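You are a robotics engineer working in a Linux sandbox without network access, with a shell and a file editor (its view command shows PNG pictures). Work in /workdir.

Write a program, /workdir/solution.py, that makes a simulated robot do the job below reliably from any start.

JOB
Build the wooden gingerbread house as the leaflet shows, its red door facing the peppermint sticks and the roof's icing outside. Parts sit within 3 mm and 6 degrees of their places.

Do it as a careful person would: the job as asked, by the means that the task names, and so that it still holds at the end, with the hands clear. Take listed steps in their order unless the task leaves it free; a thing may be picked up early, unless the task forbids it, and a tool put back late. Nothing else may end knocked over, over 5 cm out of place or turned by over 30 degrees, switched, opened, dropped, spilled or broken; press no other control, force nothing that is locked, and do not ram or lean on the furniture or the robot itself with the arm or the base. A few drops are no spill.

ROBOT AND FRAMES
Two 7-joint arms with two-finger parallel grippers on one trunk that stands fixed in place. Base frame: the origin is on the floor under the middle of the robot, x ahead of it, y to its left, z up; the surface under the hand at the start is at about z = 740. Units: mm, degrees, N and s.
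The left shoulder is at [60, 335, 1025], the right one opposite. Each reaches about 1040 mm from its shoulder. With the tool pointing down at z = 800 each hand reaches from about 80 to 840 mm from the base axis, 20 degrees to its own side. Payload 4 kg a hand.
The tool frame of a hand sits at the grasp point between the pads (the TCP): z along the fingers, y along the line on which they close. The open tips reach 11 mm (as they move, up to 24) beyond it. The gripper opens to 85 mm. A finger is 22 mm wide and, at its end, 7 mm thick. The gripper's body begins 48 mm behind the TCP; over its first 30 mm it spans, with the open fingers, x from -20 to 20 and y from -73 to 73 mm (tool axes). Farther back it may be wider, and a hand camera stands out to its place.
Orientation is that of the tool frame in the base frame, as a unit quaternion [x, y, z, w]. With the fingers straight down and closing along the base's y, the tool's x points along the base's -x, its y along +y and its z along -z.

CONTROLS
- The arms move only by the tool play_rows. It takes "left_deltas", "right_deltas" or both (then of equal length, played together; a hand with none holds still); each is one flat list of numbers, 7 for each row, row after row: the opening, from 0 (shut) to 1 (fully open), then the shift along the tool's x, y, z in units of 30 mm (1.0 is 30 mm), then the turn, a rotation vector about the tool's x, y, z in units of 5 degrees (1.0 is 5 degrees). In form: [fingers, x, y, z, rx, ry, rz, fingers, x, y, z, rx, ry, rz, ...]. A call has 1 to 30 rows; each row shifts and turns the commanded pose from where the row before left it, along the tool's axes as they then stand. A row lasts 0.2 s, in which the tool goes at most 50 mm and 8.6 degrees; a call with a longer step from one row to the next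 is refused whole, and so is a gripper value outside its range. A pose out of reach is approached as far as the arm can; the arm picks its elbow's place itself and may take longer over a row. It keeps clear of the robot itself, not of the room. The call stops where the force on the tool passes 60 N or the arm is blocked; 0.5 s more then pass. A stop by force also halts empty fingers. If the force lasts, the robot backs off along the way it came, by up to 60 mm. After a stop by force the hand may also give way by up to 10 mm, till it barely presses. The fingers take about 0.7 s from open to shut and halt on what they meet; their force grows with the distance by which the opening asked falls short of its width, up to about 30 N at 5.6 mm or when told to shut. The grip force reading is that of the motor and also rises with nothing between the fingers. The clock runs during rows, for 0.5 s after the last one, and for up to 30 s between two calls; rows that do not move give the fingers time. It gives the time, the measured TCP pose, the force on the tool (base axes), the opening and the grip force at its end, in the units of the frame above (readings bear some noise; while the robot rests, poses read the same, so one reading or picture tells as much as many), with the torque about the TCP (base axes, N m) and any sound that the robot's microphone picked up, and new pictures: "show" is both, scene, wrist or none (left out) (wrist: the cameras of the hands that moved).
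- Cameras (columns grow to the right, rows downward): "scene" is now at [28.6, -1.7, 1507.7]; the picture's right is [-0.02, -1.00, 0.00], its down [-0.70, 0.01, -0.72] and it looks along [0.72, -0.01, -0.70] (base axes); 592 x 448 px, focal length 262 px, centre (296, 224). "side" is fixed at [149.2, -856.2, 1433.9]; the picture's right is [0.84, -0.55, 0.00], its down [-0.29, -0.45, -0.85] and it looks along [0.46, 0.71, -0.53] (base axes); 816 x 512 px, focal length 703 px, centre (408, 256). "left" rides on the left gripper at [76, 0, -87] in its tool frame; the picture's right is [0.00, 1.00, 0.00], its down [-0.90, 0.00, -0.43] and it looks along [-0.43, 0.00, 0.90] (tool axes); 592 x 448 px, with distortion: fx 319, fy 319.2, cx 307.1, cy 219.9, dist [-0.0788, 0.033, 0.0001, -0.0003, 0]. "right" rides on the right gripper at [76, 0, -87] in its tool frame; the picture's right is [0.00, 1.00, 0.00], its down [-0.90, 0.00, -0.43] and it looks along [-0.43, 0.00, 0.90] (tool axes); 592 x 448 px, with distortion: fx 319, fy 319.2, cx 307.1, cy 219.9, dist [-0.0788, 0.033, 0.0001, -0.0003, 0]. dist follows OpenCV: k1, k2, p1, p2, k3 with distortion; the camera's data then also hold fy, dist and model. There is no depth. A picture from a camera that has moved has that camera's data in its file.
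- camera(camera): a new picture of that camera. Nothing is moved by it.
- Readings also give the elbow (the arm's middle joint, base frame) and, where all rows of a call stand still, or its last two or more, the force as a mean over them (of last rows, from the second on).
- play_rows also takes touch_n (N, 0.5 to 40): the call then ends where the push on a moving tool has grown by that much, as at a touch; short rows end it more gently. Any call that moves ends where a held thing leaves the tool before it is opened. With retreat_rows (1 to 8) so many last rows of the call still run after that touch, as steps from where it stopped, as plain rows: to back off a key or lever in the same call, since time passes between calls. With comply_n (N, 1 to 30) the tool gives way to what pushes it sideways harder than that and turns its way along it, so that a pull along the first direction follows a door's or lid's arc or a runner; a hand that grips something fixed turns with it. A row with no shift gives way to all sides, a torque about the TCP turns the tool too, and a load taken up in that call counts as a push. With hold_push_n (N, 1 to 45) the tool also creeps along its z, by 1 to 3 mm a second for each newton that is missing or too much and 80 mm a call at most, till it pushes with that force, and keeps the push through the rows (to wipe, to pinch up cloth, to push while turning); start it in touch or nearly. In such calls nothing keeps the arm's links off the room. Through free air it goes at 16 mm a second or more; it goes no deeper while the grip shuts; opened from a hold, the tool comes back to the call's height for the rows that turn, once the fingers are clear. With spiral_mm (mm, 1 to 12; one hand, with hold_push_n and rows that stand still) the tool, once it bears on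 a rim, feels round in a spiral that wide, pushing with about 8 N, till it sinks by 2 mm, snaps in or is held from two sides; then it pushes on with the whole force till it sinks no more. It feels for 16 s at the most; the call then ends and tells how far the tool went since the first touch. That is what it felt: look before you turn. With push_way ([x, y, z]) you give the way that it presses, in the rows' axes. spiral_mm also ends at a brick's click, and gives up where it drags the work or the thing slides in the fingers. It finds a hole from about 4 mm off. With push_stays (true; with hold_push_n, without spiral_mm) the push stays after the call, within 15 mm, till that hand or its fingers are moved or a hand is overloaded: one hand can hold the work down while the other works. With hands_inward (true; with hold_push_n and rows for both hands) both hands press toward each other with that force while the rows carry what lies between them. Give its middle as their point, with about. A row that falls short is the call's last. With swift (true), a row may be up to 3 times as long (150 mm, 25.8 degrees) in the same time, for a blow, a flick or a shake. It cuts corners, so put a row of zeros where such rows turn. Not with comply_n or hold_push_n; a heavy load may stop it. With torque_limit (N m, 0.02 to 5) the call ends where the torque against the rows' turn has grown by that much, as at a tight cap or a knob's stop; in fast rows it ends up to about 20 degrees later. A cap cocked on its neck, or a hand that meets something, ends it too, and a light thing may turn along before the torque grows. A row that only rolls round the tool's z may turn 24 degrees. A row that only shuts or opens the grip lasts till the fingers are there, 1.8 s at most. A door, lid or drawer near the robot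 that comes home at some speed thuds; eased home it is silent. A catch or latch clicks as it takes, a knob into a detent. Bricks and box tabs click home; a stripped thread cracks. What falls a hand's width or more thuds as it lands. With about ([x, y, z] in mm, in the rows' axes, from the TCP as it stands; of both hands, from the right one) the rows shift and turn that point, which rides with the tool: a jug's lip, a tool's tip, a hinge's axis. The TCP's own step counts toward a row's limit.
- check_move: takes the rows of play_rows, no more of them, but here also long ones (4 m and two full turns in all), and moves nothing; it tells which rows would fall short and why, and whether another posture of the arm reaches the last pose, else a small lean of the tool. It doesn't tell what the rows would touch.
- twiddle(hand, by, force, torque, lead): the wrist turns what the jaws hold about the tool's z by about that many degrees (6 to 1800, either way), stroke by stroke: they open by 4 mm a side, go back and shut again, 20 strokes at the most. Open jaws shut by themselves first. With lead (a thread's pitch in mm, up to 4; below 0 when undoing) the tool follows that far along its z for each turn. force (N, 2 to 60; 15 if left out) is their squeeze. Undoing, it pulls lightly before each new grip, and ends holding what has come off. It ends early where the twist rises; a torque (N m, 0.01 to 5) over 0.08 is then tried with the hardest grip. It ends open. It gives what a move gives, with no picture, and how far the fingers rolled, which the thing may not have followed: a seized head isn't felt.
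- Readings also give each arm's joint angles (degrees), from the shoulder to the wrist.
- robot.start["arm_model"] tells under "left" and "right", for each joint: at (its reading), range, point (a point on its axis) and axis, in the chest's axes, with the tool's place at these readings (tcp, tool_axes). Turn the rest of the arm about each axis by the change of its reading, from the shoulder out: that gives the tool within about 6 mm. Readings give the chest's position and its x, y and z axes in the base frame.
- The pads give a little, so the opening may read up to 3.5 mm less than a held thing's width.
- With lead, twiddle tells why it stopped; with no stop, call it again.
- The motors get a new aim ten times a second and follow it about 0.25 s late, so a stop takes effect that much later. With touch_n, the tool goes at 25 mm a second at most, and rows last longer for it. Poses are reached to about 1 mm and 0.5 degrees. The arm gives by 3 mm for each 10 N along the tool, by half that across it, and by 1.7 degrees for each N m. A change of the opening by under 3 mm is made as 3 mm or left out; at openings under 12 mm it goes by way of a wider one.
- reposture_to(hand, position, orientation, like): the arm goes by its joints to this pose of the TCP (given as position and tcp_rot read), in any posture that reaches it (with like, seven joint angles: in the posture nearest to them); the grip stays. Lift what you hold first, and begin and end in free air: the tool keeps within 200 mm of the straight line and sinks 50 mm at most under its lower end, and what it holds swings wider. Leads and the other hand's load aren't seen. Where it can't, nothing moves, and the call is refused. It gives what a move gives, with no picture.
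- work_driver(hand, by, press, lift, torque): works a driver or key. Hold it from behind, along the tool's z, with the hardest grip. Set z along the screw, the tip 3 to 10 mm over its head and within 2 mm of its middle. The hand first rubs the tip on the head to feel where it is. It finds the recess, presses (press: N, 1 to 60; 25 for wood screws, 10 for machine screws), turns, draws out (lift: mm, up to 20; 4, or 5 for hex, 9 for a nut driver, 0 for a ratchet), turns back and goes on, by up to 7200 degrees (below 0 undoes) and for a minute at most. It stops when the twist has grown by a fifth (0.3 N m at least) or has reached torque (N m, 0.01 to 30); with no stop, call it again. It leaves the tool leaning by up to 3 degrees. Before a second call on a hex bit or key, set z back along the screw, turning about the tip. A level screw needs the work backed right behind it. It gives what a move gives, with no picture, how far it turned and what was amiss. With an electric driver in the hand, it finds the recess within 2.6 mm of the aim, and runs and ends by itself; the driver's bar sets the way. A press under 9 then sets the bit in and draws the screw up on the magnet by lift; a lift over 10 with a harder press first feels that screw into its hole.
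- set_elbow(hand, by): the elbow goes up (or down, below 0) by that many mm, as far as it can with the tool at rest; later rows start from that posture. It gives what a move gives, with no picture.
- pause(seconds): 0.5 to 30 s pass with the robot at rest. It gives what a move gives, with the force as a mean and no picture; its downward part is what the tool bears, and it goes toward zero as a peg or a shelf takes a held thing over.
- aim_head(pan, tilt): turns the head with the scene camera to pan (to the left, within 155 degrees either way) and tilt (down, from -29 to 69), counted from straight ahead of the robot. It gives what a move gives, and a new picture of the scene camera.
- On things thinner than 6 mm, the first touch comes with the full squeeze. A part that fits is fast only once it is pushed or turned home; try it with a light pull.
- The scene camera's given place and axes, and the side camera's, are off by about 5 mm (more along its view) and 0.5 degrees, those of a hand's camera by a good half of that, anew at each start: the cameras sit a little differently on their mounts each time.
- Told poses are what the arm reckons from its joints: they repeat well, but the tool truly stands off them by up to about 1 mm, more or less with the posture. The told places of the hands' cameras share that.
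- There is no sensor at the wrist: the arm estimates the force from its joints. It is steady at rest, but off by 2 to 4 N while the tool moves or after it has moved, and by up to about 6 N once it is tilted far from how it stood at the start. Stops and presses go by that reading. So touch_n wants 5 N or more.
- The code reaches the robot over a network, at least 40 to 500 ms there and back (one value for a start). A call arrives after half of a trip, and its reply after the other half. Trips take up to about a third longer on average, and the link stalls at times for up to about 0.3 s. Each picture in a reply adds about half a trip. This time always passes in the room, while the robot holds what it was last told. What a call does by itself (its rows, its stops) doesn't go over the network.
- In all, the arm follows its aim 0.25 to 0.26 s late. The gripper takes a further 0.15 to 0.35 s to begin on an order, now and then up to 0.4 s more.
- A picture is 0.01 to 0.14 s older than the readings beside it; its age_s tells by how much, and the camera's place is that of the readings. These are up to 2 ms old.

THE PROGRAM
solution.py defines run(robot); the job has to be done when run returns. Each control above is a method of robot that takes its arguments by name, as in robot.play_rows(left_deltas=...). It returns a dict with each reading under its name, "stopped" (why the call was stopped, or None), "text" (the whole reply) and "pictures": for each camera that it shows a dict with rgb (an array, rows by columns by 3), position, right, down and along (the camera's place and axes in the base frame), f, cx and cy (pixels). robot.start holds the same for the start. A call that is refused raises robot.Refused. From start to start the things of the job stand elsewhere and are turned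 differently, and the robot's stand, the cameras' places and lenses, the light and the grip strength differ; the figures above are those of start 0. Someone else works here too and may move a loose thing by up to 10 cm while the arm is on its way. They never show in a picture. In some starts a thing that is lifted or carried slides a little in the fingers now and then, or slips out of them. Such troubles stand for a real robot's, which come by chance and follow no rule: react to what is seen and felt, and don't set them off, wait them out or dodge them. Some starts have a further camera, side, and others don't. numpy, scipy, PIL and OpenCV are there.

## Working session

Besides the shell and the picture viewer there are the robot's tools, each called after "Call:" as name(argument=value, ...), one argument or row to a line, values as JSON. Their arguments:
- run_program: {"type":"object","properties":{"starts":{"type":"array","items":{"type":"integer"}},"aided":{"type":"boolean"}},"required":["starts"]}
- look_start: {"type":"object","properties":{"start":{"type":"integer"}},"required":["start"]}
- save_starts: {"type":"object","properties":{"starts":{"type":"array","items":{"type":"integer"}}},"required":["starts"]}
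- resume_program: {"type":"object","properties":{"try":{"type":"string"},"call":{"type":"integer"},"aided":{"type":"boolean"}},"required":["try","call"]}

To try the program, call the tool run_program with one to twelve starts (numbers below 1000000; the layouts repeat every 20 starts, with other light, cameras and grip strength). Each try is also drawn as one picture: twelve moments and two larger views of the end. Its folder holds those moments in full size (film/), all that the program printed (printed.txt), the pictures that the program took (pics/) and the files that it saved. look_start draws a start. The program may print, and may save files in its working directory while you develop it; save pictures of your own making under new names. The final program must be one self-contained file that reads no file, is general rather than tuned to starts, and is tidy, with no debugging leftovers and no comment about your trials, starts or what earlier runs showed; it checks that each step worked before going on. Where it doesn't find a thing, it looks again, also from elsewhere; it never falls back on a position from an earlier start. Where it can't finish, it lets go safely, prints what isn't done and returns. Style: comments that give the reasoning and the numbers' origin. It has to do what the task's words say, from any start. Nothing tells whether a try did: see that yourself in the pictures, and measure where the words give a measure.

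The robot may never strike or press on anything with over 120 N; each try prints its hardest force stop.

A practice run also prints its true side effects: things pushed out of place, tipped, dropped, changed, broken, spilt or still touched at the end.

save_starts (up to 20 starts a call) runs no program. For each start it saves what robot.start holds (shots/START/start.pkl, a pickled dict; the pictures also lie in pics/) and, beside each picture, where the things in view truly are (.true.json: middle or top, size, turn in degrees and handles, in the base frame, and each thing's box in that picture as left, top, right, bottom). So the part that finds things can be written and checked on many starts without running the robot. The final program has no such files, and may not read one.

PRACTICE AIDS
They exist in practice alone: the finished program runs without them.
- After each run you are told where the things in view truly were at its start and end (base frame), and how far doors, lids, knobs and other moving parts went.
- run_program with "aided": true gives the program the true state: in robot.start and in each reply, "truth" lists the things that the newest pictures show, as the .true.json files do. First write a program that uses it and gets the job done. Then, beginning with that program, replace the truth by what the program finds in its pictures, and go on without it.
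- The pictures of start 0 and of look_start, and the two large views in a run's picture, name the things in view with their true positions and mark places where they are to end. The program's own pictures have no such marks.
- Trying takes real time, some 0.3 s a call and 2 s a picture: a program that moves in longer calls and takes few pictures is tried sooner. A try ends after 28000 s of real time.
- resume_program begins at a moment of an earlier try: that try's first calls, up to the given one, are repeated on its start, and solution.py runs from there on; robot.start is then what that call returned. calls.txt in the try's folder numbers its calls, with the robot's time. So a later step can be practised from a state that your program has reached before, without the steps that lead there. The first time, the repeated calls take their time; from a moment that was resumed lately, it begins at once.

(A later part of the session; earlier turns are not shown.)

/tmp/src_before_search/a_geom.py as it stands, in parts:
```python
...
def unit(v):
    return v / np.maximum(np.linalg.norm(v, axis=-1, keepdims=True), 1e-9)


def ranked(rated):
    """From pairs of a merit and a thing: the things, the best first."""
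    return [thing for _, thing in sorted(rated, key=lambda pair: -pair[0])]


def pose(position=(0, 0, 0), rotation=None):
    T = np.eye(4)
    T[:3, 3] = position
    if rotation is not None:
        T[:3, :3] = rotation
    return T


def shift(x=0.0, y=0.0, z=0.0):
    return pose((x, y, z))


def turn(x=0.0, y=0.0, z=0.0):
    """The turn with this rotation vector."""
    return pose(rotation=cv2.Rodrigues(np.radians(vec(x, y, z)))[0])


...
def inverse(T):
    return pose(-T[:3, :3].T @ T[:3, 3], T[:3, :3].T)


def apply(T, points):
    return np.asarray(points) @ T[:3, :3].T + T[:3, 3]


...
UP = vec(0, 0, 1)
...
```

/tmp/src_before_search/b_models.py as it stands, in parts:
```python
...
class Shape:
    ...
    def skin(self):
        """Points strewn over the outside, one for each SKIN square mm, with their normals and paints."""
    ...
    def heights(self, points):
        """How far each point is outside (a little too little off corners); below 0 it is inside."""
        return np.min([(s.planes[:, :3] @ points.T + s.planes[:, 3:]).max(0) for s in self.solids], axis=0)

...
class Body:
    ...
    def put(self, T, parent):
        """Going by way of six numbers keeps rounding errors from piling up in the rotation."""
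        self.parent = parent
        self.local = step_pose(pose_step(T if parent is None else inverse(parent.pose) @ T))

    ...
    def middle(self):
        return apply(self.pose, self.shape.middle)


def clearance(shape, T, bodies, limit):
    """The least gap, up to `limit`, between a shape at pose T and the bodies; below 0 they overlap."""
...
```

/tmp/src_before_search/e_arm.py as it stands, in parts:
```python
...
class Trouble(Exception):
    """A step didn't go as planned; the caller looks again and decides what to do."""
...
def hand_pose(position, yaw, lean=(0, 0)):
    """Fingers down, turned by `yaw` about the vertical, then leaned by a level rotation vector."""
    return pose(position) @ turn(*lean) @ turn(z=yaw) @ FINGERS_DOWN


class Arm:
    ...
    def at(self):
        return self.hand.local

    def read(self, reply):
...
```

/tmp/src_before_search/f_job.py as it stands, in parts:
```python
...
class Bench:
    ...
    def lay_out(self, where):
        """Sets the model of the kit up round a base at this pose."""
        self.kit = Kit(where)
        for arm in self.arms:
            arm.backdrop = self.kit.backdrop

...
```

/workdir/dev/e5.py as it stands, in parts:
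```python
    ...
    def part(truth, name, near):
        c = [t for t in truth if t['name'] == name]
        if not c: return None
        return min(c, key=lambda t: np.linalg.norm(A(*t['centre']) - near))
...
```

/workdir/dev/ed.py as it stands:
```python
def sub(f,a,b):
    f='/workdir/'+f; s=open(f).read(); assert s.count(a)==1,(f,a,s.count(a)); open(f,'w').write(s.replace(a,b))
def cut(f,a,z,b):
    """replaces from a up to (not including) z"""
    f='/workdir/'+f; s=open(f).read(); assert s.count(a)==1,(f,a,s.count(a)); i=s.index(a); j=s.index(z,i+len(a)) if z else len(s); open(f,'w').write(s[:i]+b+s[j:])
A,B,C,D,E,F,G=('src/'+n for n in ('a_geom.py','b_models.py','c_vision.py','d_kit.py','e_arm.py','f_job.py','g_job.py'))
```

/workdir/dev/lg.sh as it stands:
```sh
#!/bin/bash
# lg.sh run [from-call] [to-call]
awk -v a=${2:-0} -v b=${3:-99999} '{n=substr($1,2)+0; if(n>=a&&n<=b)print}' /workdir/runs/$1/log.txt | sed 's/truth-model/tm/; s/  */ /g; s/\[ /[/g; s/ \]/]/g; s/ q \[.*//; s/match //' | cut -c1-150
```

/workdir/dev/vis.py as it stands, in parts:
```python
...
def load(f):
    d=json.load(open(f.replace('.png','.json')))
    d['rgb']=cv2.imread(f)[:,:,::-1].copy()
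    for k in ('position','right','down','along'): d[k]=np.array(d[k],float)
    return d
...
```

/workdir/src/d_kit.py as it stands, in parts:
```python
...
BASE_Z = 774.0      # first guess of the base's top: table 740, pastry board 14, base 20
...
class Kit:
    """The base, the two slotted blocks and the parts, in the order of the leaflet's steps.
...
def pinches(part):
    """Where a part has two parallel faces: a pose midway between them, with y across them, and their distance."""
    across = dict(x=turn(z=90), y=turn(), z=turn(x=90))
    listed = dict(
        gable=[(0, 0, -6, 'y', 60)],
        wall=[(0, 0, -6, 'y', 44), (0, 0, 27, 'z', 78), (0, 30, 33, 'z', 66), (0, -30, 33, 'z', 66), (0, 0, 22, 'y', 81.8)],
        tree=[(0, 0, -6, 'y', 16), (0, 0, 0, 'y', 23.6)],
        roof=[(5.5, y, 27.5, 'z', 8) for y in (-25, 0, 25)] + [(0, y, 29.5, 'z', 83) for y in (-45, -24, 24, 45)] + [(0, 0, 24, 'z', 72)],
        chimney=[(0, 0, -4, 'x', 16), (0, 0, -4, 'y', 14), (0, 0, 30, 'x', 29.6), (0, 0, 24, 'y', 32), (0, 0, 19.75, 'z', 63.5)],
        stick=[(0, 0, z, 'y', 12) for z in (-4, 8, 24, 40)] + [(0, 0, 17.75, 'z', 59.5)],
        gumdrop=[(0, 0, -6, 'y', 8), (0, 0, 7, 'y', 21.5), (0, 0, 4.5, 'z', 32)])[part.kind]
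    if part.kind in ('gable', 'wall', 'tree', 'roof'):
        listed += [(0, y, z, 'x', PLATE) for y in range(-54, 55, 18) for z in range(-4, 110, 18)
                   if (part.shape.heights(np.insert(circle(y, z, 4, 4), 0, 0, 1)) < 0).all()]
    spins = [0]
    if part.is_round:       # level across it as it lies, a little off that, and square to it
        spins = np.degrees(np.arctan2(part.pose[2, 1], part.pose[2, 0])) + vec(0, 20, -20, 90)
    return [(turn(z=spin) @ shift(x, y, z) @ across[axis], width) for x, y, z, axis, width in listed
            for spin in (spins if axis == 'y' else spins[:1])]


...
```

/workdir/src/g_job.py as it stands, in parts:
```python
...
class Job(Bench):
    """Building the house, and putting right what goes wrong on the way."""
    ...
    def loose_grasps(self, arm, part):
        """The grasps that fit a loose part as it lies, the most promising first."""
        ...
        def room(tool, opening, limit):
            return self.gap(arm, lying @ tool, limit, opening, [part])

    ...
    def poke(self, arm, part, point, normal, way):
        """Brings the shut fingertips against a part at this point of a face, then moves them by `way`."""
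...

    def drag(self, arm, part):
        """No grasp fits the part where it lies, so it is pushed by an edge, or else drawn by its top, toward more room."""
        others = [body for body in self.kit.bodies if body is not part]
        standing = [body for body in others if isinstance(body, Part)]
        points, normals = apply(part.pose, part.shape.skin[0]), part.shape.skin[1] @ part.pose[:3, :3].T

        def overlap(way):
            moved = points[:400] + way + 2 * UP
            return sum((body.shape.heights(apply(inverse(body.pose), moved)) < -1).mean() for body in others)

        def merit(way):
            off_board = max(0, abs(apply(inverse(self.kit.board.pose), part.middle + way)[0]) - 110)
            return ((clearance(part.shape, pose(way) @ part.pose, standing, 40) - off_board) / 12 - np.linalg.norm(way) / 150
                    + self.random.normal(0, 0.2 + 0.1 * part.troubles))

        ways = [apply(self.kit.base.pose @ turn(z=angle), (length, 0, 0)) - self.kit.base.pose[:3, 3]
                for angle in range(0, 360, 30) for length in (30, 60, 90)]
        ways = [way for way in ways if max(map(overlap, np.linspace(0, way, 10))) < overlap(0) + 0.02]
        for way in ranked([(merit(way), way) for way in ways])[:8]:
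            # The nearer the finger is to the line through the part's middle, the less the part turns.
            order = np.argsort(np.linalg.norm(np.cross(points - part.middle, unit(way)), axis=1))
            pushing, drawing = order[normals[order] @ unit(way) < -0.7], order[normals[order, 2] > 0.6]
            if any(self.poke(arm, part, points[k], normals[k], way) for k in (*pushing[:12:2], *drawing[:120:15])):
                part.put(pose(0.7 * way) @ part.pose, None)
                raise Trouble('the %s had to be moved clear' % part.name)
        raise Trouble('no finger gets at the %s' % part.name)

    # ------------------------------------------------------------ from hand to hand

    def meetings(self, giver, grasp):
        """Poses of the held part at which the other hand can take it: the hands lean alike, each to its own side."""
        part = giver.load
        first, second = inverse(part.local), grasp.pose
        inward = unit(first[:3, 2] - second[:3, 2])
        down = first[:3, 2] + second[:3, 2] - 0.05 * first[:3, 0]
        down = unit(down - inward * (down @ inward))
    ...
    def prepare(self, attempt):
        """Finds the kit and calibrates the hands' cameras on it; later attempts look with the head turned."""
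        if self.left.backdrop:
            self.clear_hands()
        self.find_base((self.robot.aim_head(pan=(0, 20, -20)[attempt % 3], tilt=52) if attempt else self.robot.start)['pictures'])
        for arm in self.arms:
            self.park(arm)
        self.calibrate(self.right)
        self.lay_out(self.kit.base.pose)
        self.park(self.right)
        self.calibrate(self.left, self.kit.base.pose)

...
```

View /workdir/runs/018_start32/film.png

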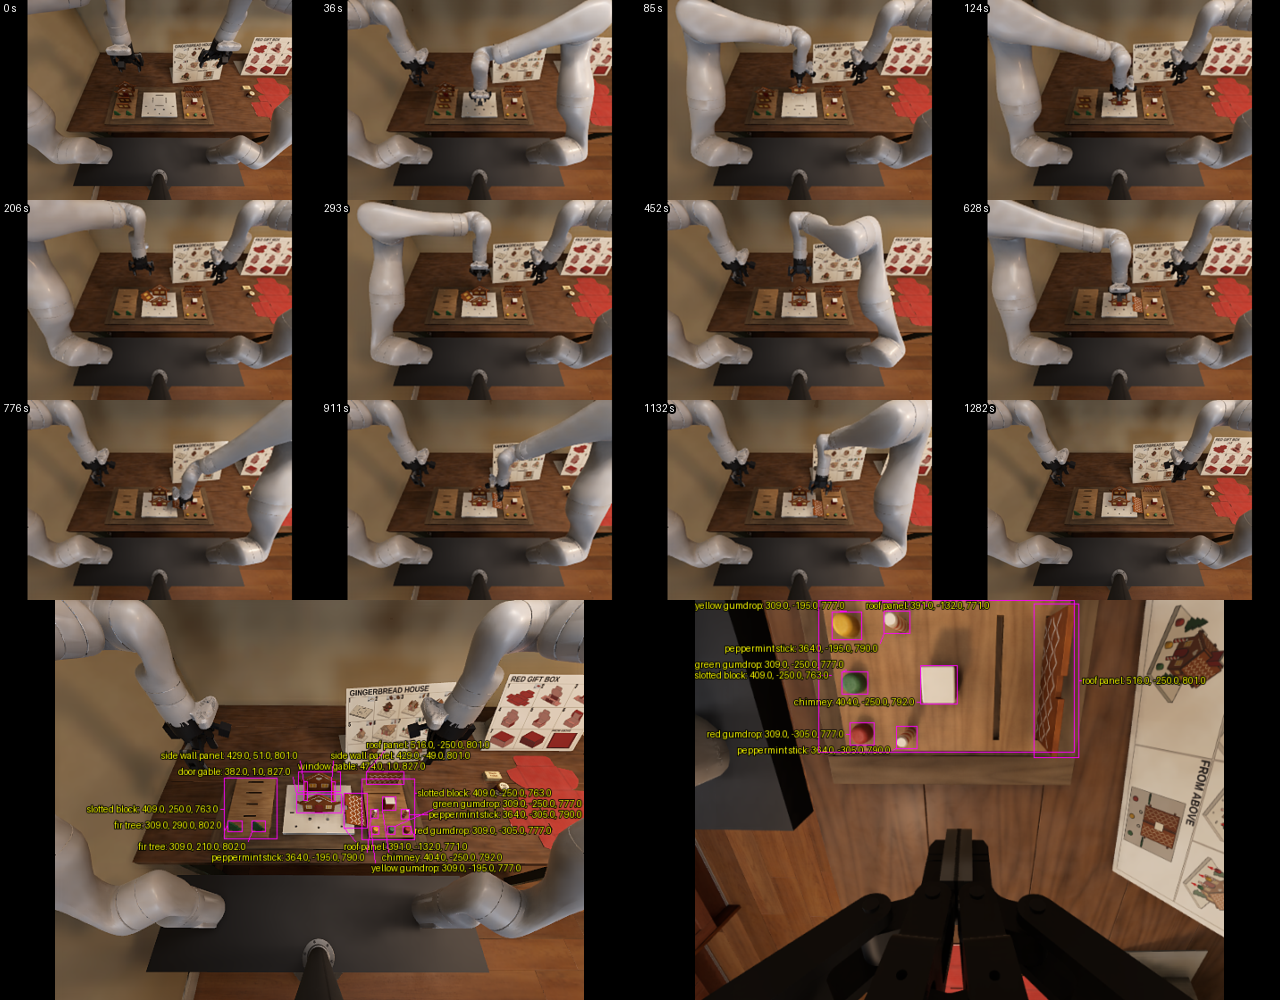

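```bash
cd /workdir; dev/lg.sh 018_start32 396 690 | grep -v "poke\|TROUBLE\|look_closely" | grep "best\|TOUCH\|move right [0-9]" | cut -c1-140 | head -90; cat dev/pv.py; cat dev/t34.py
```

```text
[416 660] move right 5 TOUCH at [338.02 -144.92 800.55] err [0.39 -1.34 3.18] 0.20 w 0.0
[417 663] move right 25 at [311.82 -144.42 800.95] err [3.8 -0.4 2.71] 0.48 w 0.0
[430 685] best right roof panel 0.84 n 2206 at [365.78 -131.37 772.31] tilt 66 tm [1.22 0.37 -0.31] yaw 0.0 tilt 66
[430 685] best right roof panel 0.84 n 2206 at [365.78 -131.37 772.31] tilt 66 tm [1.22 0.37 -0.31] yaw 0.0 tilt 66
[430 685] best right roof panel 0.84 n 2207 at [365.78 -131.37 772.31] tilt 66 tm [1.22 0.37 -0.31] yaw 0.0 tilt 66
[435 706] move right 10 at [321.62 -142.5 795.59] err [-0.87 -0.61 -0.42] 0.35 w 0.0
[448 726] best right roof panel 0.85 n 2228 at [395.34 -131.82 772.19] tilt 66 tm [0.66 -0.18 -1.19] yaw 0.0 tilt 66
[448 726] best right roof panel 0.85 n 2228 at [395.34 -131.82 772.19] tilt 66 tm [0.66 -0.18 -1.19] yaw 0.0 tilt 66
[448 726] best right roof panel 0.85 n 2228 at [395.34 -131.82 772.19] tilt 66 tm [0.66 -0.18 -1.19] yaw 0.0 tilt 66
[452 743] move right 10 at [343.63 -130.62 791.87] err [-0.29 0. 0.09] 0.46 w 0.0
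[465 763] best right roof panel 0.85 n 2329 at [423.57 -131.67 772.2] tilt 66 tm [0.43 -0.33 -1.2] yaw 0.0 tilt 66
[465 763] best right roof panel 0.85 n 2330 at [423.57 -131.67 772.19] tilt 66 tm [0.43 -0.33 -1.19] yaw 0.0 tilt 66
[465 763] best right roof panel 0.85 n 2329 at [423.57 -131.67 772.19] tilt 66 tm [0.43 -0.33 -1.19] yaw 0.0 tilt 66
[469 779] move right 5 TOUCH at [366.15 -144.85 800.23] err [0.03 -1.31 2.87] 0.30 w 0.0
[470 782] move right 25 at [338.25 -145.15 800.23] err [2.1 -1.2 2.3] 0.36 w 0.0
[483 802] best right roof panel 0.86 n 2289 at [394.98 -131.71 771.99] tilt 66 tm [1.02 -0.29 -0.99] yaw 0.0 tilt 66
[483 802] best right roof panel 0.86 n 2288 at [394.98 -131.71 771.99] tilt 66 tm [1.02 -0.29 -0.99] yaw 0.0 tilt 66
[483 802] best right roof panel 0.86 n 2288 at [394.98 -131.71 771.99] tilt 66 tm [1.02 -0.29 -0.99] yaw 0.0 tilt 66
[487 817] move right 5 TOUCH at [337.68 -144.78 800.59] err [0.16 -1.17 3.53] 0.11 w 0.0
[488 820] move right 25 at [367.08 -144.98 800.39] err [-0.6 -1.34 2.06] 0.11 w 0.0
[501 841] best right roof panel 0.85 n 2332 at [424.14 -131.7 772.16] tilt 66 tm [0.86 -0.3 -1.16] yaw 0.0 tilt 66
[501 841] best right roof panel 0.85 n 2333 at [424.14 -131.7 772.16] tilt 66 tm [0.86 -0.3 -1.16] yaw 0.0 tilt 66
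[501 841] best right roof panel 0.85 n 2333 at [424.14 -131.7 772.16] tilt 66 tm [0.86 -0.3 -1.16] yaw 0.0 tilt 66
[505 858] move right 10 at [372.67 -130.26 791.5] err [-0.06 0.27 -0.26] 0.28 w 0.0
[518 879] best right roof panel 0.84 n 2323 at [452.59 -131.47 772.33] tilt 66 tm [1.41 -0.53 -1.33] yaw 0.0 tilt 66
[518 879] best right roof panel 0.84 n 2323 at [452.59 -131.47 772.33] tilt 66 tm [1.41 -0.53 -1.33] yaw 0.0 tilt 66
[518 879] best right roof panel 0.84 n 2323 at [452.59 -131.47 772.33] tilt 66 tm [1.41 -0.53 -1.33] yaw 0.0 tilt 66
[522 894] move right 5 TOUCH at [395.93 -144.79 800.28] err [0.79 -1.46 2.72] 0.36 w 0.0
[523 898] move right 25 at [367.63 -144.89 800.28] err [1.7 -1. 2.3] 0.40 w 0.0
[536 919] best right roof panel 0.87 n 2440 at [423.86 -131.75 771.86] tilt 66 tm [1.14 -0.25 -0.86] yaw 0.0 tilt 66
[536 919] best right roof panel 0.88 n 2423 at [423.86 -131.75 771.86] tilt 66 tm [1.14 -0.25 -0.86] yaw 0.0 tilt 66
[536 919] best right roof panel 0.88 n 2423 at [423.86 -131.75 771.86] tilt 66 tm [1.14 -0.25 -0.86] yaw 0.0 tilt 66
[540 935] move right 5 TOUCH at [366.66 -145.24 799.76] err [0.25 -1.57 2.77] 0.23 w 0.0
[541 938] move right 25 at [338.96 -144.44 800.36] err [2.3 -0.09 2.91] 0.36 w 0.0
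[554 962] best right roof panel 0.87 n 2291 at [394.85 -131.51 772.31] tilt 66 tm [1.15 0.51 -0.31] yaw 0.0 tilt 66
[554 962] best right roof panel 0.87 n 2291 at [394.85 -131.51 772.31] tilt 66 tm [1.15 0.51 -0.31] yaw 0.0 tilt 66
[554 962] best right roof panel 0.87 n 2291 at [394.85 -131.51 772.31] tilt 66 tm [1.15 0.51 -0.31] yaw 0.0 tilt 66
[558 978] move right 5 TOUCH at [338.21 -144.95 800.27] err [0.82 -1.59 2.83] 0.18 w 0.0
[559 981] move right 25 at [309.71 -144.65 800.27] err [1.5 -0.6 2.3] 0.27 w 0.0
[572 1003] best right roof panel 0.85 n 2217 at [365.87 -130.87 772.51] tilt 66 tm [1.13 -0.13 -0.51] yaw 0.0 tilt 65
[572 1003] best right roof panel 0.85 n 2217 at [365.86 -130.87 772.51] tilt 66 tm [1.14 -0.13 -0.51] yaw 0.0 tilt 65
[572 1003] best right roof panel 0.85 n 2217 at [365.86 -130.87 772.51] tilt 66 tm [1.14 -0.13 -0.51] yaw 0.0 tilt 65
[577 1024] move right 10 at [320.3 -142.17 796.65] err [-2.26 -0.79 0.43] 0.29 w 0.0
[590 1043] best right roof panel 0.87 n 2200 at [393.76 -131.84 771.93] tilt 66 tm [1.24 -0.16 -0.93] yaw 0.0 tilt 66
[590 1043] best right roof panel 0.88 n 2186 at [393.76 -131.84 771.93] tilt 66 tm [1.24 -0.16 -0.93] yaw 0.0 tilt 66
[590 1043] best right roof panel 0.88 n 2186 at [393.76 -131.84 771.93] tilt 66 tm [1.24 -0.16 -0.93] yaw 0.0 tilt 66
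[594 1059] move right 5 TOUCH at [336.09 -144.38 800.49] err [-0.21 -0.65 3.41] 0.23 w 0.0
[595 1064] move right 25 at [276.49 -143.88 798.39] err [0.4 -0.27 0.23] 0.46 w 0.0
[608 1085] best right roof panel 0.63 n 2303 at [356.07 -130.5 772.65] tilt 66 tm [-19.07 -0.5 -0.65] yaw 1.0 tilt 66
[608 1085] best right roof panel 0.86 n 2306 at [336.51 -130.92 772.44] tilt 66 tm [0.49 -0.08 -0.44] yaw 1.0 tilt 66
[608 1085] best right roof panel 0.86 n 2306 at [336.51 -130.92 772.44] tilt 66 tm [0.49 -0.08 -0.44] yaw 1.0 tilt 66
[612 1102] move right 10 at [285.23 -129.51 791.37] err [0.15 -0.35 0.06] 0.05 w 0.0
[625 1125] best right roof panel 0.90 n 2063 at [364.94 -132.16 771.85] tilt 66 tm [1.06 0.16 -0.85] yaw 0.0 tilt 66
[625 1125] best right roof panel 0.90 n 2062 at [364.94 -132.16 771.85] tilt 66 tm [1.06 0.16 -0.85] yaw 0.0 tilt 66
[625 1125] best right roof panel 0.90 n 2062 at [364.94 -132.16 771.85] tilt 66 tm [1.06 0.16 -0.85] yaw 0.0 tilt 66
[629 1141] move right 5 TOUCH at [417.33 -144.5 800.42] err [0.37 -1.13 3.21] 0.20 w 0.0
[630 1144] move right 25 at [446.43 -143.9 800.52] err [-0.9 -0.53 2.37] 0.11 w 0.0
[643 1165] best right roof panel 0.85 n 2241 at [394.62 -131.57 772.] tilt 66 tm [1.38 -0.43 -1.] yaw 0.0 tilt 66
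[643 1165] best right roof panel 0.85 n 2241 at [394.62 -131.57 772.] tilt 66 tm [1.38 -0.43 -1.] yaw 0.0 tilt 66
[643 1165] best right roof panel 0.85 n 2241 at [394.62 -131.57 772.] tilt 66 tm [1.38 -0.43 -1.] yaw 0.0 tilt 66
[647 1181] move right 5 TOUCH at [337.88 -144.28 800.54] err [0.71 -0.82 3.33] 0.30 w 0.0
[649 1189] move right 25 at [247.78 -143.88 798.34] err [-0.1 -0.25 0.15] 0.16 w 0.0
[662 1211] best right roof panel 0.90 n 2339 at [330.94 -132.38 771.88] tilt 66 tm [1.06 0.38 -0.88] yaw 0.0 tilt 66
[662 1211] best right roof panel 0.90 n 2339 at [330.94 -132.38 771.88] tilt 66 tm [1.06 0.38 -0.88] yaw 0.0 tilt 66
[662 1211] best right roof panel 0.90 n 2339 at [330.94 -132.38 771.88] tilt 66 tm [1.06 0.38 -0.88] yaw 0.0 tilt 66
[667 1232] move right 10 at [339.49 -131.61 791.81] err [-0.02 -0.91 0.21] 0.26 w 0.0
[680 1254] best right roof panel 0.68 n 2118 at [399.73 -132.04 771.77] tilt 66 tm [20.27 0.04 -0.77] yaw 0.0 tilt 66
[680 1254] best right roof panel 0.91 n 2063 at [419.36 -131.93 771.73] tilt 66 tm [0.64 -0.07 -0.73] yaw 0.0 tilt 66
[680 1254] best right roof panel 0.91 n 2063 at [419.36 -131.93 771.72] tilt 66 tm [0.64 -0.07 -0.72] yaw 0.0 tilt 66
[684 1270] move right 5 TOUCH at [360.01 -145.35 800.08] err [0.35 -1.74 3.2] 0.14 w 0.0
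[685 1273] move right 25 at [330.51 -144.55 800.28] err [0.5 -0.08 2.51] 0.18 w 0.0
# pv.py run out call... : montage of the pictures of these calls
exec(open('/workdir/dev/lib.py').read())
import sys
R=records(sys.argv[1]); ims=[]
for c in sys.argv[3:]:
    for cam,p in R[int(c)][2]['pictures'].items(): ims.append(label(p['rgb'][:,:,::-1].copy(),f'{c} {cam}'))
mont(ims,3,sys.argv[2])
exec(open('/workdir/dev/lib.py').read()); exec(open('/workdir/dev/smp2.py').read())
class R: start=pickle.load(open('shots/0/start.pkl','rb'))
for k,s in enumerate(all_samples()):
    if 'start43@14' not in s['tag']: continue
    p,kit=s['part'],s['kit']; q=kit.parts[0]; q.parent,q.local,q.state=kit.base,q.place,'placed'
    f=locate(p,s['views'],kit.bodies,p.middle+np.mgrid[-40:41:4, -40:41:4, -40:41:4].reshape(3, -1).T); print(s['tag'],f.match,p.middle-s['truth']['centre']); p.state='loose'
    job=Job(R()); job.kit=kit
    for a in job.arms: a.hand.local=kit.board.pose @ hand_pose((20, a.side * 310, 260), a.side * 90)
    job.try_travel=lambda *a,**k:True
    def mv(*w,**k): print('  move',[(apply(T,(0,0,finger_tip(0)))-kit.base.pose[:3,3]).round(1) for T in w],job.left.yaw_and_lean(w[0]),k); job.left.hand.local=w[-1]
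    job.left.move=mv
    T=p.pose; _p=job.poke
    def pk(a,pp,pt,n,w):
        r=_p(a,pp,pt,n,w); print((pt-kit.base.pose[:3,3]).round(),n.round(),w.round(),r); return r
    job.poke=pk
    for i in range(2):
        p.put(T,None); t=time.time(); p.troubles=i
        try: job.drag(job.left,p)
        except Trouble as e: print(e,time.time()-t, p.middle-kit.base.pose[:3,3])
    print(len(list(itertools.islice(job.loose_grasps(job.left,p),3))))
```

```bash
cd /workdir; grep -n "TROUBLE\|PRACTICE\|cpu" runs/018_start30/log.txt | cut -c1-150; grep -n "TROUBLE\|PRACTICE\|cpu" runs/018_start31/log.txt | cut -c1-150;  grep -n "cpu" runs/018_start32/log.txt | cut -c1-150 | head -12
```

```text
37:[51 88] PRACTICE DROP window gable 4 12 [101.36 158.04  86.62]
38:[51 88] TROUBLE in insert practice drop
54:[75 130]   cpu find 11
301:[255 421] PRACTICE DROP chimney 9 13 [ 23.18 -62.51 164.95]
302:[255 421] TROUBLE in insert practice drop
318:[279 462]   cpu find 8
402:[353 581] PRACTICE DROP left stick 9 14 [-79.68 -38.49  56.4 ]
403:[353 581] TROUBLE in insert practice drop
419:[378 629]   cpu find 10
493:[456 761] TROUBLE in hand_over the left hand fell short of its aim
676:[624 1047] PRACTICE DROP red gumdrop 9 17 [-88.01 -84.66  67.44]
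677:[624 1047] TROUBLE in insert practice drop
693:[648 1089]   cpu find 11
184:[158 217] PRACTICE DROP right roof panel 4 14 [  35.47 -196.23   68.38]
185:[158 217] TROUBLE in lay_roof practice drop
203:[182 254]   cpu find 11
232:[203 294] TROUBLE in fetch the right hand fell short of its aim
402:[330 477] PRACTICE DROP right stick 11 14 [-54.89 -78.07 132.79]
403:[330 477] TROUBLE in insert practice drop
419:[354 511]   cpu find 10
591:[482 692] PRACTICE DROP yellow gumdrop 8 14 [-91.31 -74.4   38.4 ]
592:[482 692] TROUBLE in insert practice drop
608:[506 727]   cpu find 11
721:[596 885] PRACTICE DROP green gumdrop 3 14 [ -89.52 -212.34   37.82]
722:[596 885] TROUBLE in insert practice drop
739:[621 923]   cpu find 12
152:[144 220]   cpu find 10
173:[168 256]   cpu inspect 8
375:[353 551]   cpu find 11
```

```bash
cd /workdir; awk '{n=substr($1,2)+0; if(n>=400&&n<=500)print}' runs/018_start30/log.txt | grep -v "fit\|best" | sed 's/  */ /g; s/\[ /[/g; s/ \]/]/g' | cut -c1-190 | tail -62; echo;  awk '{n=substr($1,2)+0; if(n>=194&&n<=215)print}' runs/018_start31/log.txt | grep -v "fit\|best" | sed 's/  */ /g; s/\[ /[/g; s/ \]/]/g' | cut -c1-190
```

```text
[400 675] CHECK left hand would fall short: row 6 (row 6: the arm would meet the other arm; short by 92.0 mm and 1.0 degrees; no clear posture reaches the last pose from here; it does with t
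[401 675] CHECK left hand would fall short: row 7 (row 7: joint 4 at its end (1 is at the shoulder); short by 12.0 mm and 0.0 degrees; no clear posture reaches the last pose from here; it do
[404 683] move right at [362.33 -145.41 856.77] err [0.55 0.47 -0.11] 0.22 w 12.0 q [-45 94 -99 113 53 69 112]
[406 688] move left at [300.71 -57.54 913.59] err [-1.11 0.6 -1.44] 0.13 w 28.4 q [14 27 -46 143 -12 -31 131]
[411 693] move left at [314.56 -86.51 881.3] err [-0.06 -0.66 -0.12] 0.38 w 28.4 q [18 42 -43 143 -6 -48 131]
[413 694] GRASP w 12/28 tip [-10. -3. 6.] yaw 16 lean [-51. -20.] 
[413 694] take left left stick
[414 696] move left at [313.27 -85.22 880.28] err [-0.94 0.41 -0.08] 0.44 w 28.4 q [17 43 -43 144 -5 -50 131]
[415 698] move left 10 at [325.59 -111.66 859.67] err [0.71 0.44 -0.41] 0.34 w 28.4 q [21 48 -41 139 -5 -51 133]
[416 700] move left 10 at [327.87 -119.86 854.47] err [-0.07 -0.2 0.18] 0.44 w 28.4 q [22 48 -40 138 -6 -50 133]
[417 701] move left at [327.87 -119.76 854.37] err [0. 0.1 -0.1] 0.16 w 11.6 q [22 48 -40 138 -6 -50 133]
[418 703] move right at [362.43 -145.86 856.93] err [0. -0.1 0.1] 0.09 w 30.4 q [-45 94 -99 112 53 69 112]
[419 704] move right at [370.93 -162.66 873.73] err [0.06 -0.09 0.23] 0.00 w 30.4 q [-47 93 -101 110 50 72 114]
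[420 706] move right at [387.73 -195.76 906.93] err [-0.08 0.31 0.06] 0.16 w 30.4 q [-49 90 -105 105 45 78 117]
[424 709] measure_hold left
[426 714] move right at [429.01 -310.54 1013.82] err [0.27 -0.02 0.37] 0.48 w 30.4 q [-51 35 -87 100 36 80 47]
[427 717] hand_over left
[428 717] CHECK right hand would fall short: row 4 (row 4: the arm would meet the other arm; short by 58.0 mm and 0.0 degrees; no clear posture reaches the last pose from here; it does with 
[429 717] CHECK right hand would fall short: row 4, 5 (row 4: the arm would meet the other arm; short by 15.0 mm and 3.0 degrees; no clear posture reaches the last pose from here; it does wi
[433 728] move left at [337.85 -107.15 903.74] err [0.72 0.17 -0.11] 0.31 w 11.6 q [9 100 -114 137 -48 -97 -70]
[435 732] move right at [390.91 -217.94 975.12] err [-0.1 0.59 -0.49] 0.63 w 30.4 q [-53 52 -67 101 -5 70 119]
[440 736] move right at [377.15 -184.64 947.59] err [0.45 0.4 -0.21] 0.42 w 30.4 q [-49 54 -66 105 -4 63 118]
[442 738] GRASP w 12/30 tip [1. 0. 25.] yaw -53 lean [48. 24.] placing
[442 738] take right left stick
[443 739] move right at [377.04 -185.18 947.95] err [-0.13 -0.62 0.09] 0.50 w 30.4 q [-49 54 -66 105 -4 64 118]
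[444 741] move right 10 at [364.54 -159.18 926.85] err [-0.24 0.21 -0.08] 0.37 w 30.4 q [-46 55 -65 109 -4 57 118]
[445 743] move right 10 at [361.74 -152.88 920.75] err [0.5 -0.68 -0.2] 0.39 w 30.4 q [-45 56 -64 110 -4 55 117]
[446 744] move right at [361.44 -152.78 921.15] err [-0.3 0.1 0.4] 0.00 w 12.0 q [-45 55 -64 110 -4 55 117]
[447 746] move left at [336.83 -107.14 903.6] err [-1.2 -0.1 0.1] 0.06 w 28.4 q [9 100 -114 137 -48 -97 -70]
[448 748] move left at [328.99 -88.62 917.51] err [0.55 0.25 -0.95] 0.11 w 28.4 q [8 96 -115 140 -52 -98 -74]
[449 749] move left at [312.8 -51.87 948.11] err [0.65 0.25 0.86] 0.20 w 28.4 q [5 87 -119 144 -62 -97 -81]
[453 752] measure_hold right
[456 761] TROUBLE in hand_over the left hand fell short of its aim
[457 761] CHECK left hand would fall short: row 2, 3 (row 2: joint 6, 7 at its end (1 is at the shoulder); short by 27.0 mm and 12.0 degrees; another posture of the arm reaches the last pose
[459 762] CHECK left hand would fall short: row 2, 3 (row 2: joint 6, 7 at its end (1 is at the shoulder); short by 26.0 mm and 12.0 degrees; another posture of the arm reaches the last pose
[461 763] CHECK left hand would fall short: row 2, 3 (row 2: joint 6, 7 at its end (1 is at the shoulder); short by 27.0 mm and 13.0 degrees; another posture of the arm reaches the last pose
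[462 764] set_down right
[463 764] CHECK left hand would fall short: row 2, 3 (row 2: joint 6, 7 at its end (1 is at the shoulder); short by 33.0 mm and 13.0 degrees; another posture of the arm reaches the last pose
[464 766] move left at [415.02 282.55 1040.65] err [-1.5 -1.3 -12.83] 0.58 w 28.4 q [-35 68 -129 100 -121 -118 175]
[467 781] move right at [420.89 -274.05 830.54] err [0.46 -0.24 -0.82] 0.17 w 12.0 q [-50 68 -55 94 6 68 128]
[468 783] move right 6 TOUCH at [420.59 -273.25 805.84] err [-0.3 0.8 31.02] 0.26 w 12.0 q [-49 70 -53 94 8 66 128]
[469 784] move right at [420.69 -273.35 805.94] err [0.1 -0.1 0.1] 0.15 w 29.6 q [-49 71 -54 94 8 66 128]
[470 786] move right at [438.19 -309.45 835.84] err [-0.19 -0.09 0.06] 0.20 w 29.6 q [-51 69 -54 88 7 74 129]
[472 791] move right at [407.29 -249.65 862.14] err [-0.46 0.32 -0.57] 0.28 w 84.8 q [-29 36 -60 117 42 51 124]
[476 798] move right at [409.52 -224.1 857.49] err [0.61 -1.08 -0.27] 0.26 w 84.8 q [7 35 -35 110 40 62 25]
[480 806] move right at [435.9 -248.39 857.12] err [0.04 1.58 -0.64] 0.41 w 84.8 q [-2 39 -18 94 7 68 -18]
[482 807] look_closely left stick
[482 807] -> look_closely True
[482 807] fetch left stick
[482 807] loose_grasps right left stick
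[484 823] move right at [423.97 -267.15 846.46] err [-0.67 0.88 -0.66] 0.26 w 29.6 q [-22 32 -43 116 32 43 81]
[486 824] GRASP w 12/30 tip [-5. -2. -1.] yaw -58 lean [0. 0.] 
[486 824] take right left stick
[487 826] move right at [424.63 -268.38 842.37] err [0.13 -0.67 0.17] 0.35 w 29.6 q [-21 33 -43 117 32 42 81]
[488 828] move right 10 at [423.83 -267.88 806.37] err [-0.56 -0.33 -0.84] 0.26 w 29.6 q [-17 37 -38 118 37 37 76]
[489 830] move right 10 at [424.53 -267.08 797.17] err [0.17 0.43 -0.04] 0.32 w 29.6 q [-16 38 -37 119 38 36 75]
[490 831] move right at [424.53 -267.08 797.27] err [0. 0. 0.1] 0.00 w 12.0 q [-16 38 -37 118 38 36 75]
[491 833] move right at [424.93 -267.18 819.47] err [0.28 -0.03 0.2] 0.13 w 12.0 q [-18 36 -40 117 35 40 78]
[491 833] hand_over right
[494 837] move right at [347.53 -156.78 920.87] err [-0.73 0.2 0.15] 0.24 w 12.0 q [-62 56 -77 132 5 26 80]
[496 844] move left at [347.68 -34.86 998.97] err [0.23 0.35 0.08] 0.19 w 28.4 q [-12 20 -43 124 -69 34 -66]

[194 274] verify right window gable
[194 274] -> verify True
[194 274] verify right door gable
[194 274] -> verify True
[194 274] verify right right wall
[194 274] -> verify True
[194 274] verify right left wall
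[194 274] -> verify True
[194 274] -> inspect True
[194 274] fetch right roof panel
[194 274] loose_grasps right right roof panel
[196 284] move right at [372.65 -166.44 882.33] err [0.85 1.18 0.9] 0.20 w 25.5 q [-16 42 -86 145 95 64 -33]
[198 285] GRASP w 6/26 tip [-0. 22. 42.] yaw -78 lean [7. -31.] placing
[198 285] take right right roof panel
[199 286] move right at [374.58 -166.32 877.8] err [-0.59 0.53 0.38] 0.32 w 25.5 q [-16 44 -86 145 96 65 -33]
[200 288] move right 10 at [393.28 -163.32 847.4] err [0.08 -0.33 -0.27] 0.07 w 25.5 q [-13 58 -86 145 103 78 -34]
[201 290] move right 10 at [397.98 -162.92 839.] err [-0.37 -1.04 -0.17] 0.08 w 25.5 q [-13 62 -86 145 105 81 -34]
[202 292] move right at [398.28 -162.82 839.2] err [0.3 0.1 0.2] 0.11 w 6.0 q [-13 62 -86 145 105 81 -34]
[203 294] TROUBLE in fetch the right hand fell short of its aim
[203 294] lay_roof right right roof panel
[205 298] move right at [407.38 12.58 959.9] err [-0.68 -0.39 0.26] 0.41 w 6.0 q [20 58 -77 71 56 105 93]
[208 300] move right at [408.05 13.26 945.73] err [0.25 0.15 0.29] 0.57 w 6.0 q [20 57 -73 73 54 101 94]
[208 300] look_at_load right
[210 301] -> look_at_load -0.2594886062692012
[211 303] move right 6 at [408.14 7.42 925.98] err [0.2 -0.13 -0.08] 0.31 w 6.0 q [19 58 -73 75 55 98 93]
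[212 305] move right 5 TOUCH at [407.54 4.22 915.28] err [-0.39 0.81 4.68] 0.25 w 6.0 q [18 58 -72 77 55 97 92]
[213 307] move right at [407.74 4.72 914.78] err [0.2 0.5 -0.5] 0.49 w 24.0 q [19 58 -72 76 55 98 93]
[214 310] move right at [407.94 41.42 911.98] err [0.37 0.4 0.78] 0.11 w 24.0 q [24 60 -70 70 56 99 94]
[215 311] move right at [407.44 44.12 922.38] err [-0.49 -0.16 -0.22] 0.00 w 24.0 q [25 59 -70 68 55 100 94]
```

```bash
cd /workdir; cat dev/smp2.py; cat dev/lib.py; cat dev/both.sh
```

```text
exec(open('/workdir/dev/smp.py').read())
KEY={'wall': 'side wall', 'roof': 'roof', 'stick': 'stick', 'tree': 'tree'}
def all_samples():
    """dict(kit,part,views,truth(centre,tilt),kind,tag)"""
    found=pickle.load(open('/workdir/dev/found.pkl','rb')); done=[]
    def true_of(p,kit,truth):
        c=[t for t in truth if KEY.get(p.kind,p.name) in t['name'] and all(np.linalg.norm(t['centre']-q.middle)>8 for q in kit.parts if q.state!='lost' and q.kind==p.kind and q is not p)]
        return min(c,key=lambda t:np.linalg.norm(t['centre']-p.middle)) if c else None
    for s in samples():
        kit,p=s['kit'],s['part']
        for q in kit.parts:
            if (s['run'],q.name) in done and (s['run'],q.name) in found: q.put(found[s['run'],q.name],None); q.state='loose'
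        done.append((s['run'],p.name))
        yield dict(kit=kit,part=p,views=s['views'],truth=true_of(p,kit,s['truth']),kind='far',tag=s['run'])
    for f in sorted(glob.glob('/workdir/runs/015*/locs.pkl')):
        for s in pickle.load(open(f,'rb')):
            kit=Kit(s['base']); p=[q for q in kit.parts if q.name==s['name']][0]
            for q in kit.parts:
                home=apply(kit.base.pose@q.place,q.shape.middle)
                if q is not p and q.name in s['placed'] and any(np.linalg.norm(t['centre']-home)<6 for t in s['truth']): q.parent,q.local,q.state=kit.base,q.place,'placed'
            p.state='lost'; t=true_of(p,kit,s['truth'])
            views=[View(*v[:4]) for v in s['views']]
            for v,w in zip(views,s['views']): v.hands=[Body('hand',gripper(int(min(85,round(x)))),T) for T,x in w[4]]
            if t: p.put(pose(np.array(t['centre'])+(12,-9,8)-p.shape.middle),None)
            yield dict(kit=kit,part=p,views=views,truth=t,kind=s['kind'],tag='%s@%d'%(s['run'],s['call']))
import glob,pickle,json,time
for f in sorted(glob.glob('/workdir/src/[a-y]_*.py')): exec(compile(open(f).read(),f,'exec'),globals())
np.set_printoptions(suppress=True, precision=2, linewidth=200)
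def loadpic(f):
    d=json.load(open(f.replace('.png','.json'))); d['rgb']=cv2.imread(f)[:,:,::-1].copy(); return d
def draw(view, edges=(), sc=2, gamma=0.8, crop=None):
    im=(255*(np.clip(view.raw[:,:,::-1],0,255)/255.)**gamma).astype(np.uint8)
    im=cv2.resize(im,None,fx=sc,fy=sc,interpolation=cv2.INTER_CUBIC)
    for e in edges:
        if e.view is not view: continue
        for p,f,m in zip(e.pixels,e.found,e.merit):
            ok=((m>0)&(abs(f)<1)).any()
            cv2.circle(im,tuple(np.round(((p+.5)*sc-.5)*16).astype(int)),16,(0,255,0) if ok else (255,0,255),-1,cv2.LINE_AA,4)
    if crop: im=im[crop[1]*sc:crop[3]*sc,crop[0]*sc:crop[2]*sc]
    return im
def render(view, scene):
    u,v=np.meshgrid(np.arange(view.size[0]),np.arange(view.size[1]))
    d,o,p,c=cast(view,np.c_[u.ravel(),v.ravel()].astype(float),scene)
    return c.reshape(*u.shape,3)[:,:,::-1].astype(np.uint8), o.reshape(u.shape)
def mont(ims,cols,out):
    h=max(i.shape[0] for i in ims); w=max(i.shape[1] for i in ims)
    ims=[cv2.copyMakeBorder(i,0,h-i.shape[0],0,w-i.shape[1],0) for i in ims]
    while len(ims)%cols: ims.append(np.zeros_like(ims[0]))
    cv2.imwrite(out,np.vstack([np.hstack(ims[r:r+cols]) for r in range(0,len(ims),cols)]))
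def label(im,t):
    im=np.ascontiguousarray(im); cv2.putText(im,str(t),(4,14),0,0.5,(0,255,255),1); return im
def rectify(view,T,ur,vr,res=8,grid=10,gamma=0.7):
    """plane x=0 of T, y to the right (flipped if seen from -x), z up"""
    us=np.arange(ur[0],ur[1],1/res);vs=np.arange(vr[1],vr[0],-1/res)
    U,V=np.meshgrid(us,vs)
    q=view.project(apply(T,np.stack([0*U,U,V],-1))).astype(np.float32)
    im=cv2.remap(view.raw[:,:,::-1],q,None,cv2.INTER_CUBIC)
    im=(255*(np.clip(im,0,255)/255.)**gamma).astype(np.uint8)
    if grid:
        ov=im.copy()
        for a in np.arange(np.ceil(ur[0]/grid)*grid,ur[1],grid):
            x=int(round((a-ur[0])*res)); cv2.line(ov,(x,0),(x,im.shape[0]),(255,255,0),1)
            for o in (im,ov): cv2.putText(o,str(int(a)),(x+2,12),0,0.4,(0,255,255),1)
        for a in np.arange(np.ceil(vr[0]/grid)*grid,vr[1],grid):
            y=int(round((vr[1]-a)*res)); cv2.line(ov,(0,y),(im.shape[1],y),(255,255,0),1)
            for o in (im,ov): cv2.putText(o,str(int(a)),(2,y-2),0,0.4,(0,255,255),1)
        im=cv2.addWeighted(im,0.75,ov,0.25,0)
    return im
def records(run):
    out=[]
    with open(f'/workdir/runs/{run}/rec.pkl','rb') as f:
        while True:
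            try: n,kw,r=pickle.load(f)
            except EOFError: break
            if isinstance(r,dict) and r.get('pictures'):
                for p in r['pictures'].values(): p['rgb']=cv2.imdecode(p['rgb'],-1)
            out.append((n,kw,r))
    return out
def pictures(run):
    """list of dict(cam,pic,tool{left,right},width{},truth)"""
    out=[];last=None
    for i,(n,kw,r) in enumerate(records(run)):
        if not isinstance(r,dict): continue
        if 'left_position' in r: last=r
        if n!='start':
            for cam,p in (r.get('pictures') or {}).items():
                out.append(dict(call=i,cam=cam,pic=p,truth=r.get('truth'),tool={a:pose(last[a+'_position'],Rotation.from_quat(last[a+'_tcp_rot']).as_matrix()) for a in ('left','right')},width={a:last[a+'_grip_width'] for a in ('left','right')}))
    return out
#!/bin/bash
export OMP_NUM_THREADS=1 OPENBLAS_NUM_THREADS=1; f=$1; shift
python $f 0 "$@" > /tmp/o1 2>&1 & python $f 1 "$@"; wait; cat /tmp/o1
```

```bash
cd /workdir; cat > /tmp/e.py <<'EOF'
exec(open('/workdir/dev/ed.py').read())
cut(G,"    def drag(self, arm, part):","    # ------------------------------------------------------------ from hand to hand",'''    def drag_ways(self, arm, part):
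        """Free level ways for a loose part: first those at whose end a grasp fits, then those toward more room."""
        lying, others = part.pose, [body for body in self.kit.bodies if body is not part]
        standing = [body for body in others if isinstance(body, Part)]
        points = apply(lying, part.shape.skin[0][:400]) + 2 * UP

        def overlap(way):
            return sum((body.shape.heights(apply(inverse(body.pose), points + way)) < -1).mean() for body in others)

        def merit(way):
            off_board = max(0, abs(apply(inverse(self.kit.board.pose), part.middle + way)[0]) - 110)
            return ((clearance(part.shape, pose(way) @ lying, standing, 40) - off_board) / 12 - np.linalg.norm(way) / 150
                    + self.random.normal(0, 0.2 + 0.1 * part.troubles))

        ways = [apply(turn(z=angle), length * self.kit.base.pose[:3, 0]) for angle in range(0, 360, 30) for length in (30, 60, 90, 120)]
        ways = ranked([(merit(way), way) for way in ways if max(map(overlap, np.linspace(0, way, 12))) < overlap(0) + 0.02])
        for way in ways[:16]:
            part.put(pose(way) @ lying, None)
            fits = any(self.loose_grasps(arm, part))
            part.put(lying, None)
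            if fits:
                yield way
        yield from ways[:8]

    def drag(self, arm, part):
        """No grasp fits the part where it lies, so it is pushed by an edge, or else drawn by its top."""
        points, normals = apply(part.pose, part.shape.skin[0]), part.shape.skin[1] @ part.pose[:3, :3].T
        for way in self.drag_ways(arm, part):
            # The nearer the finger is to the line through the part's middle, the less the part turns.
            order = np.argsort(np.linalg.norm(np.cross(points - part.middle, unit(way)), axis=1))
            pushing, drawing = order[normals[order] @ unit(way) < -0.7], order[normals[order, 2] > 0.6]
            if any(self.poke(arm, part, points[k], normals[k], way) for k in (*pushing[:12:2], *drawing[:120:15])):
                part.put(pose(0.9 * way) @ part.pose, None)
                raise Trouble('the %s had to be moved clear' % part.name)
        raise Trouble('no finger gets at the %s' % part.name)

''')
sub(D,"for y in (-45, -24, 24, 45)] + [(0, 0, 24, 'z', 72)]","for y in (-56, -40, -24, 24, 40, 56)] + [(0, 0, 24, 'z', 72)]")
EOF
python /tmp/e.py
cat > dev/t35.py <<'EOF'
# random resting poses: does a grasp fit, else does the drag plan lead to one?
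exec(open('/workdir/dev/lib.py').read())
import sys
class R: start=pickle.load(open('shots/0/start.pkl','rb'))
half=int(sys.argv[1]); N=int(sys.argv[2]); kinds=sys.argv[3].split(',')
def scene(k):
    job=Job(R()); job.lay_out(shift(450,0,BASE_Z)); kit=job.kit
    for q in kit.parts[:k]: q.parent,q.local,q.state=kit.base,q.place,'placed'
    for a in job.arms: a.hand.local=kit.board.pose @ hand_pose((20, a.side * 310, 260), a.side * 90)
    p=kit.parts[k]; p.state='lost'
    H=np.full((700,1100),740.0,np.float32)
    for b in kit.bodies:
        if b.name in('table','backdrop'): continue
        for s in b.shape.solids:
            c=apply(b.pose,s.corners); lo=c.min(0); hi=c.max(0)
            g=np.mgrid[int(lo[0]):int(hi[0])+2,int(lo[1]):int(hi[1])+2].reshape(2,-1).T
            n=s.planes[:,:3]@b.pose[:3,:3].T; d=s.planes[:,3]-n@b.pose[:3,3]
            top=np.min([-(d[i]+g@n[i,:2])/n[i,2] for i in range(len(n)) if n[i,2]>1e-3],0)
            ins=((np.c_[g,top-0.01]@n.T+d)<0.3).all(1)
            np.maximum.at(H,(g[ins,0]-100,g[ins,1]+550),top[ins])
    return job,p,H
def settle(p,H,xy,rot,rng,slide=1.0):
    com=p.shape.skin[0].mean(0); pts=np.vstack([p.shape.frame,p.shape.skin[0][:1500]])-com
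    def h(xy,rot):
        q=pts@rot.T; i=np.clip((q[:,:2]+xy+(-100,550)+.5).astype(int),0,(699,1099))
        return (H[i[:,0],i[:,1]]-q[:,2]).max()
    best=h(xy,rot)
    for s in np.r_[np.full(500,6),np.full(400,2),np.full(200,.5)]:
        d=rng.normal(0,s/3,2)*slide*rng.integers(2); r=turn(*rng.normal(0,s,3)*(1,1,.3))[:3,:3]@rot
        t=h(xy+d,r)
        if t<best-0.35*np.linalg.norm(d)-1e-3: best,xy,rot=t,xy+d,r
    p.put(pose(np.r_[xy,best],rot)@pose(-com),None); p.state='loose'
out=[]
for n in range(half,N,2):
    rng=np.random.default_rng(n); kit=Kit(np.eye(4))
    k=int(rng.choice([i for i,q in enumerate(kit.parts) if q.kind in kinds]))
    job,p,H=scene(k); kit=job.kit
    a,b=p.pose[:2,3],(kit.base.pose@p.place)[:2,3]
    xy=a+(b-a)*rng.uniform(0.1,1)+rng.normal(0,40,2); xy[0]=np.clip(xy[0],330,600)
    rot=(turn(z=rng.choice([0,90,180,270])+rng.normal(0,20))@turn(y=rng.choice([-90,90])+rng.normal(0,10)))[:3,:3]
    settle(p,H,xy,rot,rng)
    msg='%d %s at %s tilt %.0f:'%(n,p.name,(p.middle-kit.base.pose[:3,3]).round(),np.degrees(np.arccos(abs(p.pose[2,0]))))
    t=time.time(); job.try_travel=lambda *a,**k:True
    for a in job.arms: a.move=lambda *w,**k:False
    ok=False
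    for i in range(6):
        arm=job.left if p.middle[1]>0 else job.right
        if any(job.loose_grasps(arm,p)): ok=True; break
        before=p.pose; p.troubles=i
        try: job.drag(arm,p)
        except Trouble as e:
            w=(p.pose[:3,3]-before[:3,3])/0.9; msg+=' drag%s'%w[:2].round() if w.any() else ' nofinger'
            if w.any(): settle(p,H,apply(pose(w)@before,p.shape.skin[0].mean(0))[:2],before[:3,:3],rng)
    print(msg,'OK' if ok else 'STUCK','%.0fs'%(time.time()-t),flush=True)
EOF
timeout 570 dev/both.sh dev/t35.py 40 roof
```

```text
1 right roof panel at [  35. -129.    5.] tilt 5: OK 4s
3 left roof panel at [ 107. -175.    5.] tilt 1: OK 4s
5 left roof panel at [ 36.  27. 103.] tilt 40: OK 4s
7 left roof panel at [ 27.  -7. 126.] tilt 17: OK 3s
9 right roof panel at [ -24. -140.    0.] tilt 2: OK 3s
11 right roof panel at [  79. -151.    5.] tilt 1: OK 2s
13 left roof panel at [106.  30.  37.] tilt 66: OK 3s
15 left roof panel at [-17. -67.  78.] tilt 52: OK 4s
17 left roof panel at [  72. -225.    4.] tilt 0: OK 3s
19 left roof panel at [50. 32. 99.] tilt 40: OK 4s
21 right roof panel at [-64. -74.  34.] tilt 41: OK 5s
23 right roof panel at [  34. -208.   26.] tilt 41: OK 4s
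25 left roof panel at [  82. -310.    4.] tilt 0: OK 3s
27 right roof panel at [  80. -217.   33.] tilt 49: OK 1s
29 left roof panel at [  71. -101.   34.] tilt 52: OK 4s
31 left roof panel at [ 125. -240.    4.] tilt 0: OK 2s
33 left roof panel at [110. -64.  41.] tilt 71: OK 4s
35 right roof panel at [  97. -122.    6.] tilt 0: OK 4s
37 right roof panel at [-16. -99.  32.] tilt 44: OK 5s
39 left roof panel at [  76. -119.   29.] tilt 46: OK 6s
0 left roof panel at [ 114. -137.    1.] tilt 16: OK 4s
2 left roof panel at [  65. -234.   27.] tilt 27: OK 3s
4 left roof panel at [151. -55. -14.] tilt 0: drag[  0. -30.] OK 12s
6 right roof panel at [ -52. -180.   30.] tilt 41: OK 5s
8 left roof panel at [-46.  68.  37.] tilt 56: OK 3s
10 left roof panel at [  58. -151.    5.] tilt 2: OK 4s
12 left roof panel at [65. 86. 41.] tilt 73: OK 1s
14 right roof panel at [ -11. -284.   53.] tilt 7: OK 4s
16 left roof panel at [120. -63.  38.] tilt 64: OK 4s
18 left roof panel at [ 88. -85.  38.] tilt 67: OK 1s
20 left roof panel at [135. -88.  -4.] tilt 16: OK 3s
22 left roof panel at [  37. -176.    4.] tilt 0: drag[52. 30.] OK 12s
24 right roof panel at [  -4. -167.   13.] tilt 52: OK 3s
26 left roof panel at [140. -96.  -5.] tilt 16: OK 3s
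28 left roof panel at [ 31.  22. 100.] tilt 40: OK 4s
30 right roof panel at [  13. -165.    5.] tilt 1: OK 4s
32 left roof panel at [ 69. -47.  94.] tilt 40: OK 4s
34 right roof panel at [136. -59.  -5.] tilt 16: OK 4s
36 right roof panel at [  43. -171.    5.] tilt 1: OK 4s
38 right roof panel at [  79. -163.   13.] tilt 45: OK 3s
```

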